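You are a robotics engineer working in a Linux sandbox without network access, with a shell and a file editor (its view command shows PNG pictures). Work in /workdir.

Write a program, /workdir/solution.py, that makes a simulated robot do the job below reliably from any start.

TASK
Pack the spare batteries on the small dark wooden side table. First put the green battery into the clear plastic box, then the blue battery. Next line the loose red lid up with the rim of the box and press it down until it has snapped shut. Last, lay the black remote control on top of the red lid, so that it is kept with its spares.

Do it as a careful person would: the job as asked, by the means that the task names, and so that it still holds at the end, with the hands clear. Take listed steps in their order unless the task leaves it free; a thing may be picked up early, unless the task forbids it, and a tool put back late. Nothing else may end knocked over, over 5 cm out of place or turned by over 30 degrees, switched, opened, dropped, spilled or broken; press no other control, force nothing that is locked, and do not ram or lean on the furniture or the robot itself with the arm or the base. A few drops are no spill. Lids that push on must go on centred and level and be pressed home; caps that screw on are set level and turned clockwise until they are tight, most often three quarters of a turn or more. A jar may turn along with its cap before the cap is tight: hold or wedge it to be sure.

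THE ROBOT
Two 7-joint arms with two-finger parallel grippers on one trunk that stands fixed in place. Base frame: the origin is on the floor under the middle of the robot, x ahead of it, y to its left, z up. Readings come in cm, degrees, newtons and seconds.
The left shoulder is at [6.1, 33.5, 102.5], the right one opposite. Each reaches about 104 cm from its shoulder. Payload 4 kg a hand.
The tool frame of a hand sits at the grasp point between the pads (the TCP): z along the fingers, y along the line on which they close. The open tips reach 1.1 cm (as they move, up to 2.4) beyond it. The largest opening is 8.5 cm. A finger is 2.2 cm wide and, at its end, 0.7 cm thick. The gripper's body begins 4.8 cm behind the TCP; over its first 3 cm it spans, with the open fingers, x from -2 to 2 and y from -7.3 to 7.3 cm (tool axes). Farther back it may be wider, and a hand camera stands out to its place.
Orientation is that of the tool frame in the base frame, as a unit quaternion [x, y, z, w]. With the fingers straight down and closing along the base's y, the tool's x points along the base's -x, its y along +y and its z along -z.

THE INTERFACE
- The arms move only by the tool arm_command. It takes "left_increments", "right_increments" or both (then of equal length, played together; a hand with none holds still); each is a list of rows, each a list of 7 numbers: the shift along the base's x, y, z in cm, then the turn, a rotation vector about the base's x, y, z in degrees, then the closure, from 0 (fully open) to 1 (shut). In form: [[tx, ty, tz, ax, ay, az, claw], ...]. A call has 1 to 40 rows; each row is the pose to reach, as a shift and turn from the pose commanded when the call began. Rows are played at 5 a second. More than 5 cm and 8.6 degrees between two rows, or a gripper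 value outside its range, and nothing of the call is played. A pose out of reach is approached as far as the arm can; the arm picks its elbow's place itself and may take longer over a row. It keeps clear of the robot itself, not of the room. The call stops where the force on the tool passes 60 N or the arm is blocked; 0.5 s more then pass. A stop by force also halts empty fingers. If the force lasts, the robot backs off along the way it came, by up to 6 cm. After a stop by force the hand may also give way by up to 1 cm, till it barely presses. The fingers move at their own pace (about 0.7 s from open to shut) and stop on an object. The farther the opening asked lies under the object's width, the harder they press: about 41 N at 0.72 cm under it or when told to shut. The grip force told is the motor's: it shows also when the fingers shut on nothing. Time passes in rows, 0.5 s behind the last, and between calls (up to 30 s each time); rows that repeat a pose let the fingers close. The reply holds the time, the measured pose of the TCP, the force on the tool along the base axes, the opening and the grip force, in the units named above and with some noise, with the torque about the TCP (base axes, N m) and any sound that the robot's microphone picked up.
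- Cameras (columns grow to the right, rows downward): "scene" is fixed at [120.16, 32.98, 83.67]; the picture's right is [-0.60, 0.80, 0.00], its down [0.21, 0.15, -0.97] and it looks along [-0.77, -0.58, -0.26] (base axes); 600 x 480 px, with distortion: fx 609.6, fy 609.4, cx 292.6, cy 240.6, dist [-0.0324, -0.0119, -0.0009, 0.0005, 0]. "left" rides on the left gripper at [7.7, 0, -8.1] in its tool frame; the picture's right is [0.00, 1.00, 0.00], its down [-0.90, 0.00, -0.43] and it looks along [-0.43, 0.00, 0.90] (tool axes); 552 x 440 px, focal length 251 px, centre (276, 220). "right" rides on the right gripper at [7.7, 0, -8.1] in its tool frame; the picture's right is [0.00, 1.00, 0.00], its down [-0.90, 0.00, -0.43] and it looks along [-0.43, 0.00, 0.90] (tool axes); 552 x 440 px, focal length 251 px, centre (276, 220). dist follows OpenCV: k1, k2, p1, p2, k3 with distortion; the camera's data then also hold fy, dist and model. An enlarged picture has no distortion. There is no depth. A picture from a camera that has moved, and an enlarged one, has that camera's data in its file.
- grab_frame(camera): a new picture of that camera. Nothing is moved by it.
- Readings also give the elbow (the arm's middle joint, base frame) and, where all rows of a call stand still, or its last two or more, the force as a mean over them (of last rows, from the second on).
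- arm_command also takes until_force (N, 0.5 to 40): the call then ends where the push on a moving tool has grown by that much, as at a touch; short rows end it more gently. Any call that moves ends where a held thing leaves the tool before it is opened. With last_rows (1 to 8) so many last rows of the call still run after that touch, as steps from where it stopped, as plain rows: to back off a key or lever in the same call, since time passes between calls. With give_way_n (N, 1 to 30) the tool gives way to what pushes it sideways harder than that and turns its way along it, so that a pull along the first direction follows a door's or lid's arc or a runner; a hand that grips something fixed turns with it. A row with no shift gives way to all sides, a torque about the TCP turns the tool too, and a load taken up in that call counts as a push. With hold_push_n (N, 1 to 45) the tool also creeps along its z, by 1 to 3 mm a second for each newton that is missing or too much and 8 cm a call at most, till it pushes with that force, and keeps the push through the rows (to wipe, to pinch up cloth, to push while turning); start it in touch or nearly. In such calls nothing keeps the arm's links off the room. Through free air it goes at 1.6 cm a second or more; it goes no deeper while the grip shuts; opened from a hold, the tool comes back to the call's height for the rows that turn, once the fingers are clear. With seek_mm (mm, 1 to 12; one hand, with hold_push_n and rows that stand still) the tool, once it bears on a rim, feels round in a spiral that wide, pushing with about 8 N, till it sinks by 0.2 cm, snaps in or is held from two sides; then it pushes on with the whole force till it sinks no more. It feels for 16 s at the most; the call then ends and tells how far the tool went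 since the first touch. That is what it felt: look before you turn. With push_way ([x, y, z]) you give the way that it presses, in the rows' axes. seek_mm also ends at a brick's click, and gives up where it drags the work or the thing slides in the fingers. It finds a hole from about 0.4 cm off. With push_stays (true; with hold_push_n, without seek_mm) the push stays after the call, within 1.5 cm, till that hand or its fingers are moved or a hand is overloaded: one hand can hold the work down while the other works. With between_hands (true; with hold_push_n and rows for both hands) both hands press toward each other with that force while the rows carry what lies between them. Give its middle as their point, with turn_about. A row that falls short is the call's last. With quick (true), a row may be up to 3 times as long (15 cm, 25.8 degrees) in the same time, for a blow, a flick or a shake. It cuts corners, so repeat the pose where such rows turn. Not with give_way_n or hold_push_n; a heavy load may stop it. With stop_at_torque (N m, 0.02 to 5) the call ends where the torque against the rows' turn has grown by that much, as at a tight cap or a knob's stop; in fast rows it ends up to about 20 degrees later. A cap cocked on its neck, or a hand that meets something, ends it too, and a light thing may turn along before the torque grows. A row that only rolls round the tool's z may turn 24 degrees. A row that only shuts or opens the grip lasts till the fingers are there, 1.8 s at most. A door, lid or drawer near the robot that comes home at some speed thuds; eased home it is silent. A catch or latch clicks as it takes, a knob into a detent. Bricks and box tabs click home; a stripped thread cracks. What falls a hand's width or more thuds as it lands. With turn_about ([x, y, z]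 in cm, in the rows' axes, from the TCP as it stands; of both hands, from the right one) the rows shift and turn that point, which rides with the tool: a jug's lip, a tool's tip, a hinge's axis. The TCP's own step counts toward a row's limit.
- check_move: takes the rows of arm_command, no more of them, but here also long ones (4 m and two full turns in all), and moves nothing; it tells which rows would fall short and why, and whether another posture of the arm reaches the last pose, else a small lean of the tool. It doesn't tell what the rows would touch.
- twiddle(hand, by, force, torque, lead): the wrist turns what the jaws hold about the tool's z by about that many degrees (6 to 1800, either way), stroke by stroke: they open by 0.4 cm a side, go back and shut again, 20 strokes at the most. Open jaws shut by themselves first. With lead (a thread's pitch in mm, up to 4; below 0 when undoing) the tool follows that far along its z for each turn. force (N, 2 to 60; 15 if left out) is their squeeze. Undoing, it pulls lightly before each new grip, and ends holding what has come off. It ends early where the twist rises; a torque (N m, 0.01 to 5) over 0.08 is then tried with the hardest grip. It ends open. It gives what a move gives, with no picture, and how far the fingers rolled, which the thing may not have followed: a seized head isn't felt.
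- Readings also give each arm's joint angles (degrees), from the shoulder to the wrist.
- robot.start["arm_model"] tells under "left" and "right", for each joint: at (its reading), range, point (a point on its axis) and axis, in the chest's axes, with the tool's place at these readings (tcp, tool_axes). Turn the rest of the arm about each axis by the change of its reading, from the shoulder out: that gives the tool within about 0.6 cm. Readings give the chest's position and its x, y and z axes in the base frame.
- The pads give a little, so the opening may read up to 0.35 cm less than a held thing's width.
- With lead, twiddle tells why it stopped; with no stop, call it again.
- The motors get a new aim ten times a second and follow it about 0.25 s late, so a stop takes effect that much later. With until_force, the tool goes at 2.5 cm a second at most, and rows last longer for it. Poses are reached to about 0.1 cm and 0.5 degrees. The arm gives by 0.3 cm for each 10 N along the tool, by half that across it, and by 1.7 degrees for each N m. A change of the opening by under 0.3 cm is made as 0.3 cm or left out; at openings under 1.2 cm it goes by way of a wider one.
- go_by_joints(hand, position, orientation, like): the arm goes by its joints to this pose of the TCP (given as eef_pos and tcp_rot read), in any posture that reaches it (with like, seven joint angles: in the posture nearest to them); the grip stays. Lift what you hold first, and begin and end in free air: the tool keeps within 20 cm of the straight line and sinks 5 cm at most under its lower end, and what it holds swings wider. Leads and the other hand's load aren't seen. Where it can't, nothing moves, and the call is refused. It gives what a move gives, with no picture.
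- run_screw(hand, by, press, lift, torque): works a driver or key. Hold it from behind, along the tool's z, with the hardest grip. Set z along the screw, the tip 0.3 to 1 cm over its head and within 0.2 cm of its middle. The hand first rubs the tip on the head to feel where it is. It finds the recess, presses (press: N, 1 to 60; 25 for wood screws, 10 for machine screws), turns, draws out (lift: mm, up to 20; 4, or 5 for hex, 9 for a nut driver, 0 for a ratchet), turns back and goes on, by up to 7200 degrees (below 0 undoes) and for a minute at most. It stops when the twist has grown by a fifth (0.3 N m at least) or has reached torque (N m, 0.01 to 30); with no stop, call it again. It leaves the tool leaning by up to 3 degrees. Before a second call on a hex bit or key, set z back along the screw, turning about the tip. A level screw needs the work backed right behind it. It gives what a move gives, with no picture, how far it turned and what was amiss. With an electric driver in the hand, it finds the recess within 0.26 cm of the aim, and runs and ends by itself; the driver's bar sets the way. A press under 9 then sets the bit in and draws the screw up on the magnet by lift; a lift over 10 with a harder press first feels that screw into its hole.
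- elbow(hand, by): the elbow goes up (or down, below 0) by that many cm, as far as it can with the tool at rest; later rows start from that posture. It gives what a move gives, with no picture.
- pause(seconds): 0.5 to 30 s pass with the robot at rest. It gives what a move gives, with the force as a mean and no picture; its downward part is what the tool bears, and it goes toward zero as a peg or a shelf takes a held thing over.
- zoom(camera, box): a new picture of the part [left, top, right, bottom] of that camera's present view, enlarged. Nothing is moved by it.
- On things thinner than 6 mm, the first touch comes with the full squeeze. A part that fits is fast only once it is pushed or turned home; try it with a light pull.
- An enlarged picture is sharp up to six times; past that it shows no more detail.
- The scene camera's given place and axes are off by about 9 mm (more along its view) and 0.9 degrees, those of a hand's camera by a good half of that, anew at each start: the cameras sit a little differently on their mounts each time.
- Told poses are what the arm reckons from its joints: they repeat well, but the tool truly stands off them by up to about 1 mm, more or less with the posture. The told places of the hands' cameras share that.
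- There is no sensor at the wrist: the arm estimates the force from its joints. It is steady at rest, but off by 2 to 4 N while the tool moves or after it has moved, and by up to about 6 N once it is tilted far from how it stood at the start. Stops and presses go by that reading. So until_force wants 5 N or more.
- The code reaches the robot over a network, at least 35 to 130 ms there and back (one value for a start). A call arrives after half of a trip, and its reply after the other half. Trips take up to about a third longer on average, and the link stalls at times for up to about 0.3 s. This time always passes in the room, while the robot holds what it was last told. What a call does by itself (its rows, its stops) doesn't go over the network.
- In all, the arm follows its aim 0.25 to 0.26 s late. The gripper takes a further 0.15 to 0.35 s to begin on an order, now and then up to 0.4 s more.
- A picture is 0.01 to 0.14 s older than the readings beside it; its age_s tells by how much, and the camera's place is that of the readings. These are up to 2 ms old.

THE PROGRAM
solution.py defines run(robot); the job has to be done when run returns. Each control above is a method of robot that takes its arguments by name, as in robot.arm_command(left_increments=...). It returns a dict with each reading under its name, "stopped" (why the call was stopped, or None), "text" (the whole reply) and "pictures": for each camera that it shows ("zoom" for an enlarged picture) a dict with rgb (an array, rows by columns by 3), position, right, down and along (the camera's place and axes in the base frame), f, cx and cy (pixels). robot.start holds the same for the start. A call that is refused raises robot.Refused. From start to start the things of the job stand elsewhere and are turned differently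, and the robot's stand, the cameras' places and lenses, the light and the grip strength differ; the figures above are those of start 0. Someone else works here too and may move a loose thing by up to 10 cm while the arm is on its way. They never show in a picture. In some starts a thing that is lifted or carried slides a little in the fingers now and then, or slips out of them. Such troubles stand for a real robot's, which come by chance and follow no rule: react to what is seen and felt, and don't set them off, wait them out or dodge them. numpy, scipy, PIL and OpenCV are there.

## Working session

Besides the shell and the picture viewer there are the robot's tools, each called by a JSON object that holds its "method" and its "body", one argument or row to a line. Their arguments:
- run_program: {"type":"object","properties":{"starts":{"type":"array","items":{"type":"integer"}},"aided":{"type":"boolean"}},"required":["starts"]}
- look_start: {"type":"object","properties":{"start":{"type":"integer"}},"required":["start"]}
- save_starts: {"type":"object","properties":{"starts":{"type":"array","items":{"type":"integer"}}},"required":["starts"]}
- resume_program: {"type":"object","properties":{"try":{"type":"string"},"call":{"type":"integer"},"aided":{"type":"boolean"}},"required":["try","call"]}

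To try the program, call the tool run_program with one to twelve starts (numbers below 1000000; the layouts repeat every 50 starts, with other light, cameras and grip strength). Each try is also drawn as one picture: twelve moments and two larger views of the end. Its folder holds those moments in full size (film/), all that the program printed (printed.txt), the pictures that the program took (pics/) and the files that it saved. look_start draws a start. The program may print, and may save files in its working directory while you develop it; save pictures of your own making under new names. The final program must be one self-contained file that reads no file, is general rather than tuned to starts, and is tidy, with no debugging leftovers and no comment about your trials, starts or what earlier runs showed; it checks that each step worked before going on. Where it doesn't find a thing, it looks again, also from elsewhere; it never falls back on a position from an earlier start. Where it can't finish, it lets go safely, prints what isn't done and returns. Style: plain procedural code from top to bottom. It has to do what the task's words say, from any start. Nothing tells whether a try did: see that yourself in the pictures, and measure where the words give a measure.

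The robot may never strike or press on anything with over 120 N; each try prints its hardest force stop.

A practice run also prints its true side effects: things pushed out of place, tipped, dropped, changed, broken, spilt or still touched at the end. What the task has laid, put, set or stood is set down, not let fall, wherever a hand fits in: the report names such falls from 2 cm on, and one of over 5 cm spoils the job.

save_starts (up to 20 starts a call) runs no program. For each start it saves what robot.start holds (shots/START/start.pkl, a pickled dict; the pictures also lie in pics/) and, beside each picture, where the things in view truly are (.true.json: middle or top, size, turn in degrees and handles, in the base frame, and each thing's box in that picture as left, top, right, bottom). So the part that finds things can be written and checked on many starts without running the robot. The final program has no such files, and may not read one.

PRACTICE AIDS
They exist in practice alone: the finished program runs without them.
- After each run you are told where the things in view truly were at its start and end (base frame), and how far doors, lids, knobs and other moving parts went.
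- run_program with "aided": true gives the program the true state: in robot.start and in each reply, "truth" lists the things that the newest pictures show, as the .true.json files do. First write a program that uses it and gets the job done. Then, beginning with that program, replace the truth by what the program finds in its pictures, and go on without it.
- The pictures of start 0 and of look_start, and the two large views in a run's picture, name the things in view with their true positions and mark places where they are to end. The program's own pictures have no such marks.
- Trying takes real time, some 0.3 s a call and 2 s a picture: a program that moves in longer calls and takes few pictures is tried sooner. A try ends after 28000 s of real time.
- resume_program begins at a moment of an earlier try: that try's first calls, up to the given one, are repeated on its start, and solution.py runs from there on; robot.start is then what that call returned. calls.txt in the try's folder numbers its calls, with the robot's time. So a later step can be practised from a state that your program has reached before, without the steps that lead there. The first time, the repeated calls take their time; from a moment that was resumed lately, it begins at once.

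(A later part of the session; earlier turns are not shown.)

{"method": "run_program", "body": {
  "starts": [0,3,5,8,9,10,11,17,18,19,25,26],
  "aided": true
}}

```text
start 0: the program ran to its end; ended at 22 s after 11 calls; force stops 0; side effects: none; picture: runs/019_start0/film.png
truly, at the start (base frame, cm): rechargeable battery middle [73.6, 0.4, 47.7], turned 5.0 degrees; food box middle [78.6, -19.6, 50.0], turned 82.0 degrees; rechargeable battery middle [69.2, -18.4, 47.7], turned -13.0 degrees; disc player remote middle [56.5, 4.0, 47.9], turned -111.0 degrees; lid middle [58.4, -15.0, 48.8], turned -90.0 degrees; disc player remote play button middle [60.8, 3.5, 49.0], slid to -0.0 (shut 0.0, open 0.2); disc player remote stop button middle [60.0, 1.4, 49.0], slid to -0.0 (shut 0.0, open 0.2); disc player remote eject button middle [63.1, 2.6, 49.0], slid to -0.0 (shut 0.0, open 0.2); coaster middle [80.9, 2.0, 47.2], turned -90.0 degrees; grey cushion middle [22.1, -48.0, 52.3]
truly, at the end (base frame, cm): rechargeable battery middle [73.6, 0.4, 47.7], turned 5.0 degrees; food box middle [78.6, -19.6, 50.0], turned 82.0 degrees; rechargeable battery middle [69.2, -18.4, 47.7], turned -13.0 degrees; disc player remote middle [56.5, 4.0, 47.9], turned -111.0 degrees; lid middle [58.4, -15.0, 48.8], turned -90.0 degrees; disc player remote stop button middle [60.0, 1.4, 49.0], slid to -0.0 (shut 0.0, open 0.2); disc player remote eject button middle [63.1, 2.6, 49.0], slid to -0.0 (shut 0.0, open 0.2); disc player remote play button middle [60.8, 3.5, 49.0], slid to -0.0 (shut 0.0, open 0.2); coaster middle [80.9, 2.0, 47.2], turned -90.0 degrees
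truly, parts that move: disc player remote play button slides from 0 (shut) to 2 (open) mm: -0 at the start, -0 to -0 on the way, -0 at the end; disc player remote stop button slides from 0 (shut) to 2 (open) mm: -0 at the start, -0 to -0 on the way, -0 at the end; disc player remote eject button slides from 0 (shut) to 2 (open) mm: -0 at the start, -0 to -0 on the way, -0 at the end

start 3: the program ran to its end; ended at 20 s after 11 calls; force stops 0; side effects: none; picture: runs/019_start3/film.png
truly, at the start (base frame, cm): rechargeable battery middle [78.3, 4.0, 47.7], turned 0.0 degrees; food box middle [79.0, -19.8, 50.0], turned -148.0 degrees; rechargeable battery middle [72.4, -5.5, 47.7], turned 55.0 degrees; disc player remote middle [66.8, 3.0, 47.9], turned -90.0 degrees; lid middle [63.3, -15.0, 48.8], turned -90.0 degrees; disc player remote play button middle [71.0, 4.1, 49.0], slid to -0.0 (shut 0.0, open 0.2); disc player remote eject button middle [73.4, 4.1, 49.0], slid to -0.0 (shut 0.0, open 0.2); disc player remote stop button middle [71.0, 1.9, 49.0], slid to -0.0 (shut 0.0, open 0.2); grey cushion middle [27.1, -48.0, 52.3]
truly, at the end (base frame, cm): rechargeable battery middle [78.3, 4.0, 47.7], turned 0.0 degrees; food box middle [79.0, -19.8, 50.0], turned -148.0 degrees; rechargeable battery middle [72.4, -5.5, 47.7], turned 55.0 degrees; disc player remote middle [66.8, 3.0, 47.9], turned -90.0 degrees; lid middle [63.3, -15.0, 48.8], turned -90.0 degrees; disc player remote stop button middle [71.0, 1.9, 49.0], slid to -0.0 (shut 0.0, open 0.2); disc player remote play button middle [71.0, 4.1, 49.0], slid to -0.0 (shut 0.0, open 0.2); disc player remote eject button middle [73.4, 4.1, 49.0], slid to -0.0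 (shut 0.0, open 0.2); coaster middle [85.8, 2.0, 47.2], turned -90.0 degrees
truly, parts that move: disc player remote play button slides from 0 (shut) to 2 (open) mm: -0 at the start, -0 to -0 on the way, -0 at the end; disc player remote eject button slides from 0 (shut) to 2 (open) mm: -0 at the start, -0 to -0 on the way, -0 at the end; disc player remote stop button slides from 0 (shut) to 2 (open) mm: -0 at the start, -0 to -0 on the way, -0 at the end

start 5: the program ran to its end; ended at 21 s after 11 calls; force stops 0; side effects: none; picture: runs/019_start5/film.png
truly, at the start (base frame, cm): rechargeable battery middle [77.8, 5.6, 47.7], turned 88.0 degrees; food box middle [82.0, -21.9, 50.0], turned 75.0 degrees; rechargeable battery middle [68.6, -6.6, 47.7], turned 37.0 degrees; disc player remote middle [56.6, 0.2, 47.9], turned -5.0 degrees; lid middle [59.5, -19.5, 48.3], turned -90.0 degrees; disc player remote eject button middle [56.1, 6.9, 49.0], slid to -0.0 (shut 0.0, open 0.2); disc player remote play button middle [55.9, 4.5, 49.0], slid to -0.0 (shut 0.0, open 0.2); disc player remote stop button middle [58.1, 4.3, 49.0], slid to -0.0 (shut 0.0, open 0.2); grey cushion middle [27.1, -48.0, 52.3]
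truly, at the end (base frame, cm): rechargeable battery middle [77.8, 5.6, 47.7], turned 88.0 degrees; food box middle [82.0, -21.9, 50.0], turned 75.0 degrees; rechargeable battery middle [68.6, -6.6, 47.7], turned 37.0 degrees; disc player remote middle [56.6, 0.2, 47.9], turned -5.0 degrees; lid middle [59.5, -19.5, 48.3], turned -90.0 degrees; coaster middle [82.0, -2.4, 47.2], turned -90.0 degrees; disc player remote stop button middle [58.1, 4.3, 49.0], slid to -0.0 (shut 0.0, open 0.2); disc player remote play button middle [55.9, 4.5, 49.0], slid to -0.0 (shut 0.0, open 0.2); disc player remote eject button middle [56.1, 6.9, 49.0], slid to -0.0 (shut 0.0, open 0.2)
truly, parts that move: disc player remote eject button slides from 0 (shut) to 2 (open) mm: -0 at the start, -0 to -0 on the way, -0 at the end; disc player remote play button slides from 0 (shut) to 2 (open) mm: -0 at the start, -0 to -0 on the way, -0 at the end; disc player remote stop button slides from 0 (shut) to 2 (open) mm: -0 at the start, -0 to -0 on the way, -0 at the end

start 8: the program ran to its end; ended at 21 s after 11 calls; force stops 0; side effects: none; picture: runs/019_start8/film.png
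truly, at the start (base frame, cm): rechargeable battery middle [64.5, -4.5, 47.7], turned 0.0 degrees; food box middle [69.5, -25.5, 50.0], turned -108.0 degrees; rechargeable battery middle [61.0, -11.5, 47.7], turned -90.0 degrees; disc player remote middle [52.8, -1.5, 47.9], turned 99.0 degrees; lid middle [49.5, -23.5, 48.8], turned -90.0 degrees; disc player remote eject button middle [46.4, -3.6, 49.0], slid to -0.0 (shut 0.0, open 0.2); disc player remote play button middle [48.8, -3.2, 49.0], slid to -0.0 (shut 0.0, open 0.2); disc player remote stop button middle [48.5, -1.0, 49.0], slid to -0.0 (shut 0.0, open 0.2); grey cushion middle [17.1, -53.0, 52.3]; coaster middle [72.0, -6.5, 47.2], turned -90.0 degrees
truly, at the end (base frame, cm): rechargeable battery middle [64.5, -4.5, 47.7], turned 0.0 degrees; food box middle [69.5, -25.5, 50.0], turned -108.0 degrees; rechargeable battery middle [61.0, -11.5, 47.7], turned -90.0 degrees; disc player remote middle [52.8, -1.5, 47.9], turned 99.0 degrees; lid middle [49.5, -23.5, 48.8], turned -90.0 degrees; coaster middle [72.0, -6.5, 47.2], turned -90.0 degrees; disc player remote play button middle [48.8, -3.2, 49.0], slid to -0.0 (shut 0.0, open 0.2); disc player remote eject button middle [46.4, -3.6, 49.0], slid to -0.0 (shut 0.0, open 0.2); disc player remote stop button middle [48.5, -1.0, 49.0], slid to -0.0 (shut 0.0, open 0.2)
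truly, parts that move: disc player remote eject button slides from 0 (shut) to 2 (open) mm: -0 at the start, -0 to -0 on the way, -0 at the end; disc player remote play button slides from 0 (shut) to 2 (open) mm: -0 at the start, -0 to -0 on the way, -0 at the end; disc player remote stop button slides from 0 (shut) to 2 (open) mm: -0 at the start, -0 to -0 on the way, -0 at the end

start 9: the program ran to its end; ended at 19 s after 11 calls; force stops 0; side effects: none; picture: runs/019_start9/film.png
truly, at the start (base frame, cm): rechargeable battery middle [67.9, 5.4, 47.7], turned -79.0 degrees; food box middle [72.2, -22.7, 50.0], turned -15.0 degrees; rechargeable battery middle [65.6, -7.9, 47.7], turned -78.0 degrees; disc player remote middle [53.7, 0.1, 47.9], turned -136.0 degrees; lid middle [54.5, -18.7, 48.8], turned -90.0 degrees; disc player remote play button middle [57.4, -2.1, 49.0], slid to -0.0 (shut 0.0, open 0.2); disc player remote eject button middle [59.1, -3.9, 49.0], slid to -0.0 (shut 0.0, open 0.2); disc player remote stop button middle [55.8, -3.7, 49.0], slid to -0.0 (shut 0.0, open 0.2); coaster middle [77.0, -1.7, 47.2], turned -90.0 degrees
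truly, at the end (base frame, cm): rechargeable battery middle [67.9, 5.4, 47.7], turned -79.0 degrees; food box middle [72.2, -22.7, 50.0], turned -15.0 degrees; rechargeable battery middle [65.6, -7.9, 47.7], turned -78.0 degrees; disc player remote middle [53.7, 0.1, 47.9], turned -136.0 degrees; lid middle [54.5, -18.7, 48.8], turned -90.0 degrees; disc player remote eject button middle [59.1, -3.9, 49.0], slid to -0.0 (shut 0.0, open 0.2); disc player remote stop button middle [55.8, -3.7, 49.0], slid to -0.0 (shut 0.0, open 0.2); disc player remote play button middle [57.4, -2.1, 49.0], slid to -0.0 (shut 0.0, open 0.2); coaster middle [77.0, -1.7, 47.2], turned -90.0 degrees
truly, parts that move: disc player remote play button slides from 0 (shut) to 2 (open) mm: -0 at the start, -0 to -0 on the way, -0 at the end; disc player remote eject button slides from 0 (shut) to 2 (open) mm: -0 at the start, -0 to -0 on the way, -0 at the end; disc player remote stop button slides from 0 (shut) to 2 (open) mm: -0 at the start, -0 to -0 on the way, -0 at the end

start 10: the program ran to its end; ended at 18 s after 11 calls; force stops 0; side effects: none; picture: runs/019_start10/film.png
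truly, at the start (base frame, cm): rechargeable battery middle [69.0, 0.6, 47.7], turned -138.0 degrees; food box middle [71.0, -27.0, 50.0], turned -164.0 degrees; rechargeable battery middle [64.0, -13.3, 47.7], turned -87.0 degrees; disc player remote middle [55.9, -1.7, 47.9], turned 38.0 degrees; lid middle [54.5, -25.1, 48.3], turned -90.0 degrees; disc player remote stop button middle [54.2, 2.3, 49.0], slid to -0.0 (shut 0.0, open 0.2); disc player remote eject button middle [51.0, 2.9, 49.0], slid to -0.0 (shut 0.0, open 0.2); disc player remote play button middle [52.5, 1.0, 49.0], slid to -0.0 (shut 0.0, open 0.2); coaster middle [77.0, -8.1, 47.2], turned -90.0 degrees
truly, at the end (base frame, cm): rechargeable battery middle [69.0, 0.6, 47.7], turned -138.0 degrees; food box middle [71.0, -27.0, 50.0], turned -164.0 degrees; rechargeable battery middle [64.0, -13.3, 47.7], turned -87.0 degrees; disc player remote middle [55.9, -1.7, 47.9], turned 38.0 degrees; lid middle [54.5, -25.1, 48.3], turned -90.0 degrees; coaster middle [77.0, -8.1, 47.2], turned -90.0 degrees; disc player remote play button middle [52.5, 1.0, 49.0], slid to -0.0 (shut 0.0, open 0.2); disc player remote stop button middle [54.2, 2.3, 49.0], slid to -0.0 (shut 0.0, open 0.2); disc player remote eject button middle [51.0, 2.9, 49.0], slid to -0.0 (shut 0.0, open 0.2)
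truly, parts that move: disc player remote stop button slides from 0 (shut) to 2 (open) mm: -0 at the start, -0 to -0 on the way, -0 at the end; disc player remote eject button slides from 0 (shut) to 2 (open) mm: -0 at the start, -0 to -0 on the way, -0 at the end; disc player remote play button slides from 0 (shut) to 2 (open) mm: -0 at the start, -0 to -0 on the way, -0 at the end

start 11: the program ran to its end; ended at 18 s after 11 calls; force stops 0; side effects: none; picture: runs/019_start11/film.png
truly, at the start (base frame, cm): rechargeable battery middle [72.6, 4.8, 47.7], turned 39.0 degrees; food box middle [65.7, -21.3, 50.0], turned -62.0 degrees; rechargeable battery middle [58.2, -4.8, 47.7], turned 170.0 degrees; disc player remote middle [49.4, 1.9, 47.9], turned -8.0 degrees; lid middle [49.5, -21.3, 48.3], turned -90.0 degrees; disc player remote eject button middle [49.3, 8.6, 49.0], slid to -0.0 (shut 0.0, open 0.2); disc player remote stop button middle [51.1, 5.9, 49.0], slid to -0.0 (shut 0.0, open 0.2); disc player remote play button middle [48.9, 6.2, 49.0], slid to -0.0 (shut 0.0, open 0.2); coaster middle [72.0, -4.3, 47.2], turned -90.0 degrees
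truly, at the end (base frame, cm): rechargeable battery middle [72.6, 4.8, 47.7], turned 39.0 degrees; food box middle [65.7, -21.3, 50.0], turned -62.0 degrees; rechargeable battery middle [58.2, -4.8, 47.7], turned 170.0 degrees; disc player remote middle [49.4, 1.9, 47.9], turned -8.0 degrees; lid middle [49.5, -21.3, 48.3], turned -90.0 degrees; coaster middle [72.0, -4.3, 47.2], turned -90.0 degrees; disc player remote stop button middle [51.1, 5.9, 49.0], slid to -0.0 (shut 0.0, open 0.2); disc player remote play button middle [48.9, 6.2, 49.0], slid to -0.0 (shut 0.0, open 0.2); disc player remote eject button middle [49.3, 8.6, 49.0], slid to -0.0 (shut 0.0, open 0.2)
truly, parts that move: disc player remote eject button slides from 0 (shut) to 2 (open) mm: -0 at the start, -0 to -0 on the way, -0 at the end; disc player remote stop button slides from 0 (shut) to 2 (open) mm: -0 at the start, -0 to -0 on the way, -0 at the end; disc player remote play button slides from 0 (shut) to 2 (open) mm: -0 at the start, -0 to -0 on the way, -0 at the end

start 17: the program ran to its end; ended at 19 s after 11 calls; force stops 0; side effects: none; picture: runs/019_start17/film.png
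truly, at the start (base frame, cm): rechargeable battery middle [68.5, 4.8, 47.7], turned 37.0 degrees; food box middle [74.8, -22.9, 50.0], turned 3.0 degrees; rechargeable battery middle [66.4, -13.0, 47.7], turned 148.0 degrees; disc player remote middle [56.3, -2.1, 47.9], turned -57.0 degrees; lid middle [54.5, -20.5, 48.3], turned -90.0 degrees; disc player remote eject button middle [61.3, 2.4, 49.0], slid to -0.0 (shut 0.0, open 0.2); disc player remote play button middle [59.2, 1.1, 49.0], slid to -0.0 (shut 0.0, open 0.2); disc player remote stop button middle [60.4, -0.8, 49.0], slid to -0.0 (shut 0.0, open 0.2)
truly, at the end (base frame, cm): rechargeable battery middle [68.5, 4.8, 47.7], turned 37.0 degrees; food box middle [74.8, -22.9, 50.0], turned 3.0 degrees; rechargeable battery middle [66.4, -13.0, 47.7], turned 148.0 degrees; disc player remote middle [56.3, -2.1, 47.9], turned -57.0 degrees; lid middle [54.5, -20.5, 48.3], turned -90.0 degrees; disc player remote stop button middle [60.4, -0.8, 49.0], slid to -0.0 (shut 0.0, open 0.2); coaster middle [77.0, -3.4, 47.2], turned -90.0 degrees; disc player remote play button middle [59.2, 1.1, 49.0], slid to -0.0 (shut 0.0, open 0.2); disc player remote eject button middle [61.3, 2.4, 49.0], slid to -0.0 (shut 0.0, open 0.2)
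truly, parts that move: disc player remote eject button slides from 0 (shut) to 2 (open) mm: -0 at the start, -0 to -0 on the way, -0 at the end; disc player remote play button slides from 0 (shut) to 2 (open) mm: -0 at the start, -0 to -0 on the way, -0 at the end; disc player remote stop button slides from 0 (shut) to 2 (open) mm: -0 at the start, -0 to -0 on the way, -0 at the end

start 18: the program ran to its end; ended at 19 s after 11 calls; force stops 0; side effects: none; picture: runs/019_start18/film.png
truly, at the start (base frame, cm): rechargeable battery middle [78.6, 4.0, 47.7], turned 0.0 degrees; food box middle [81.9, -20.7, 50.0], turned 109.0 degrees; rechargeable battery middle [74.1, -0.4, 47.7], turned -33.0 degrees; disc player remote middle [60.7, 3.3, 47.9], turned -73.0 degrees; lid middle [63.6, -15.0, 48.8], turned -90.0 degrees; disc player remote play button middle [64.4, 5.6, 49.0], slid to -0.0 (shut 0.0, open 0.2); disc player remote eject button middle [66.7, 6.3, 49.0], slid to -0.0 (shut 0.0, open 0.2); disc player remote stop button middle [65.0, 3.5, 49.0], slid to -0.0 (shut 0.0, open 0.2); grey cushion middle [27.1, -48.0, 52.3]
truly, at the end (base frame, cm): rechargeable battery middle [78.6, 4.0, 47.7], turned 0.0 degrees; food box middle [81.9, -20.7, 50.0], turned 109.0 degrees; rechargeable battery middle [74.1, -0.4, 47.7], turned -33.0 degrees; disc player remote middle [60.7, 3.3, 47.9], turned -73.0 degrees; lid middle [63.6, -15.0, 48.8], turned -90.0 degrees; disc player remote stop button middle [65.0, 3.5, 49.0], slid to -0.0 (shut 0.0, open 0.2); disc player remote play button middle [64.4, 5.6, 49.0], slid to -0.0 (shut 0.0, open 0.2); disc player remote eject button middle [66.7, 6.3, 49.0], slid to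 -0.0 (shut 0.0, open 0.2); coaster middle [86.1, 2.0, 47.2], turned -90.0 degrees
truly, parts that move: disc player remote play button slides from 0 (shut) to 2 (open) mm: -0 at the start, -0 to -0 on the way, -0 at the end; disc player remote eject button slides from 0 (shut) to 2 (open) mm: -0 at the start, -0 to -0 on the way, -0 at the end; disc player remote stop button slides from 0 (shut) to 2 (open) mm: -0 at the start, -0 to -0 on the way, -0 at the end

start 19: the program ran to its end; ended at 19 s after 11 calls; force stops 0; side effects: none; picture: runs/019_start19/film.png
truly, at the start (base frame, cm): rechargeable battery middle [69.5, -4.6, 47.7], turned 0.0 degrees; food box middle [68.4, -26.8, 50.0], turned 81.0 degrees; rechargeable battery middle [63.7, -13.6, 47.7], turned -115.0 degrees; disc player remote middle [58.4, -2.3, 47.9], turned -54.0 degrees; lid middle [54.5, -23.6, 48.8], turned -90.0 degrees; disc player remote play button middle [61.2, 1.0, 49.0], slid to -0.0 (shut 0.0, open 0.2); disc player remote eject button middle [63.1, 2.4, 49.0], slid to -0.0 (shut 0.0, open 0.2); disc player remote stop button middle [62.5, -0.8, 49.0], slid to -0.0 (shut 0.0, open 0.2); coaster middle [77.0, -6.6, 47.2], turned -90.0 degrees; grey cushion middle [22.1, -53.0, 52.3]
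truly, at the end (base frame, cm): rechargeable battery middle [69.5, -4.6, 47.7], turned 0.0 degrees; food box middle [68.4, -26.8, 50.0], turned 81.0 degrees; rechargeable battery middle [63.7, -13.6, 47.7], turned -115.0 degrees; disc player remote middle [58.4, -2.3, 47.9], turned -54.0 degrees; lid middle [54.5, -23.6, 48.8], turned -90.0 degrees; coaster middle [77.0, -6.6, 47.2], turned -90.0 degrees; disc player remote stop button middle [62.5, -0.8, 49.0], slid to -0.0 (shut 0.0, open 0.2); disc player remote play button middle [61.2, 1.0, 49.0], slid to -0.0 (shut 0.0, open 0.2); disc player remote eject button middle [63.1, 2.4, 49.0], slid to -0.0 (shut 0.0, open 0.2)
truly, parts that move: disc player remote play button slides from 0 (shut) to 2 (open) mm: -0 at the start, -0 to -0 on the way, -0 at the end; disc player remote eject button slides from 0 (shut) to 2 (open) mm: -0 at the start, -0 to -0 on the way, -0 at the end; disc player remote stop button slides from 0 (shut) to 2 (open) mm: -0 at the start, -0 to -0 on the way, -0 at the end

start 25: the program ran to its end; ended at 22 s after 11 calls; force stops 0; side effects: none; picture: runs/019_start25/film.png
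truly, at the start (base frame, cm): rechargeable battery middle [68.2, 4.0, 47.7], turned 0.0 degrees; food box middle [71.7, -10.6, 50.0], turned 156.0 degrees; rechargeable battery middle [60.3, -12.0, 47.7], turned -3.0 degrees; disc player remote middle [56.7, 3.0, 47.9], turned -90.0 degrees; lid middle [53.2, -15.0, 48.8], turned -90.0 degrees; disc player remote play button middle [60.9, 4.1, 49.0], slid to -0.0 (shut 0.0, open 0.2); disc player remote eject button middle [63.3, 4.1, 49.0], slid to -0.0 (shut 0.0, open 0.2); disc player remote stop button middle [60.9, 1.9, 49.0], slid to -0.0 (shut 0.0, open 0.2); coaster middle [75.7, 2.0, 47.2], turned -90.0 degrees; grey cushion middle [17.1, -48.0, 52.3]
truly, at the end (base frame, cm): rechargeable battery middle [68.2, 4.0, 47.7], turned 0.0 degrees; food box middle [71.7, -10.6, 50.0], turned 156.0 degrees; rechargeable battery middle [60.3, -12.0, 47.7], turned -3.0 degrees; disc player remote middle [56.7, 3.0, 47.9], turned -90.0 degrees; lid middle [53.2, -15.0, 48.8], turned -90.0 degrees; disc player remote stop button middle [60.9, 1.9, 49.0], slid to -0.0 (shut 0.0, open 0.2); disc player remote eject button middle [63.3, 4.1, 49.0], slid to -0.0 (shut 0.0, open 0.2); disc player remote play button middle [60.9, 4.1, 49.0], slid to -0.0 (shut 0.0, open 0.2); coaster middle [75.7, 2.0, 47.2], turned -90.0 degrees
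truly, parts that move: disc player remote play button slides from 0 (shut) to 2 (open) mm: -0 at the start, -0 to -0 on the way, -0 at the end; disc player remote eject button slides from 0 (shut) to 2 (open) mm: -0 at the start, -0 to -0 on the way, -0 at the end; disc player remote stop button slides from 0 (shut) to 2 (open) mm: -0 at the start, -0 to -0 on the way, -0 at the end

start 26: the program ran to its end; ended at 22 s after 11 calls; force stops 0; side effects: none; picture: runs/019_start26/film.png
truly, at the start (base frame, cm): rechargeable battery middle [61.1, 4.0, 47.7], turned 0.0 degrees; food box middle [64.7, -11.3, 50.0], turned 169.0 degrees; rechargeable battery middle [57.6, -3.0, 47.7], turned -90.0 degrees; disc player remote middle [49.6, 3.0, 47.9], turned -90.0 degrees; lid middle [46.1, -15.0, 48.8], turned -90.0 degrees; disc player remote eject button middle [56.2, 4.1, 49.0], slid to -0.0 (shut 0.0, open 0.2); disc player remote play button middle [53.8, 4.1, 49.0], slid to -0.0 (shut 0.0, open 0.2); disc player remote stop button middle [53.8, 1.9, 49.0], slid to -0.0 (shut 0.0, open 0.2); coaster middle [68.6, 2.0, 47.2], turned -90.0 degrees
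truly, at the end (base frame, cm): rechargeable battery middle [61.1, 4.0, 47.7], turned 0.0 degrees; food box middle [64.7, -11.3, 50.0], turned 169.0 degrees; rechargeable battery middle [57.6, -3.0, 47.7], turned -90.0 degrees; disc player remote middle [49.6, 3.0, 47.9], turned -90.0 degrees; lid middle [46.1, -15.0, 48.8], turned -90.0 degrees; coaster middle [68.6, 2.0, 47.2], turned -90.0 degrees; disc player remote stop button middle [53.8, 1.9, 49.0], slid to -0.0 (shut 0.0, open 0.2); disc player remote eject button middle [56.2, 4.1, 49.0], slid to -0.0 (shut 0.0, open 0.2); disc player remote play button middle [53.8, 4.1, 49.0], slid to -0.0 (shut 0.0, open 0.2)
truly, parts that move: disc player remote eject button slides from 0 (shut) to 2 (open) mm: -0 at the start, -0 to -0 on the way, -0 at the end; disc player remote play button slides from 0 (shut) to 2 (open) mm: -0 at the start, -0 to -0 on the way, -0 at the end; disc player remote stop button slides from 0 (shut) to 2 (open) mm: -0 at the start, -0 to -0 on the way, -0 at the end
```

```bash
cd /workdir; cat runs/019_start0/res.txt | cut -c1-220; python3 - <<'EOF'
import pickle,glob,cv2,numpy as np
S=[0,3,5,8,9,10,11,17,18,19,25,26]
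ims=[]
for k,s in enumerate(S):
    V,T=pickle.load(open(f'/workdir/runs/019_start{s}/survey.pkl','rb'))
    im=cv2.resize(V[k%5]['rgb'][:,:,::-1],(414,330),interpolation=cv2.INTER_AREA); cv2.putText(im,f'{s} v{k%5}',(5,20),0,.6,(0,255,0),2); ims.append(im)
cv2.imwrite('/workdir/pics/z.png',np.vstack([np.hstack(ims[i:i+4]) for i in range(0,12,4)]))
print({k:v for k,v in V[0].items() if k!='rgb'},len(T))
EOF
```

```text
0 11.1 [ 62.5 -11.1  81.4] [ 62.45 -11.1   81.45] [23.2, 46.9, 0.3, 80.9, 5.5, 43.1, -26.5] [ 23.  47.   0.  81.   6.  43. -27.] [] ['stopped', 'text', 'taken', 'truth', 'pictures']
1 14.3 [ 64.4 -16.9  74. ] [ 64.38 -16.85  74.07] [13.0, 55.3, 5.0, 79.1, -21.1, 41.5, -61.0] [ 10.  56.   0.  79. -15.  41. -65.] [] 
2 16.8 [ 60.8 -11.1  69.4] [ 60.81 -11.14  69.32] [32.6, 55.8, 10.0, 97.0, 7.4, 9.8, -35.4] [ 26.  56.   0.  97.  42.  13. -67.] [] 
3 20.0 [62.7 -6.9 74.2] [62.73 -6.87 74.24] [23.1, 59.6, -13.2, 69.9, 27.8, 51.0, 18.0] [30. 59.  0. 70. 13. 48. 27.] [] 
4 22.1 [ 66.9 -20.5  65.4] [ 66.97 -20.42  65.46] [-3.1, 70.5, -18.7, 65.6, 7.3, 44.9, 6.7] [  6.  68.   0.  67. -17.  45.  22.] [] 
{'position': array([ 68.69, -10.95,  90.89]), 'right': array([-9.0e-04, -1.0e+00,  3.8e-03]), 'down': array([-0.964 ,  0.0019,  0.2661]), 'along': array([-0.2661, -0.0035, -0.9639]), 'f': 251.1, 'cx': 276.0, 'cy': 220.0, 'age_s': 0.028, 'tcp': array([ 62.47, -11.06,  81.41]), 'quat': [0.996, 0.001, 0.087, 0.002], 'width': 8.51} 9
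```

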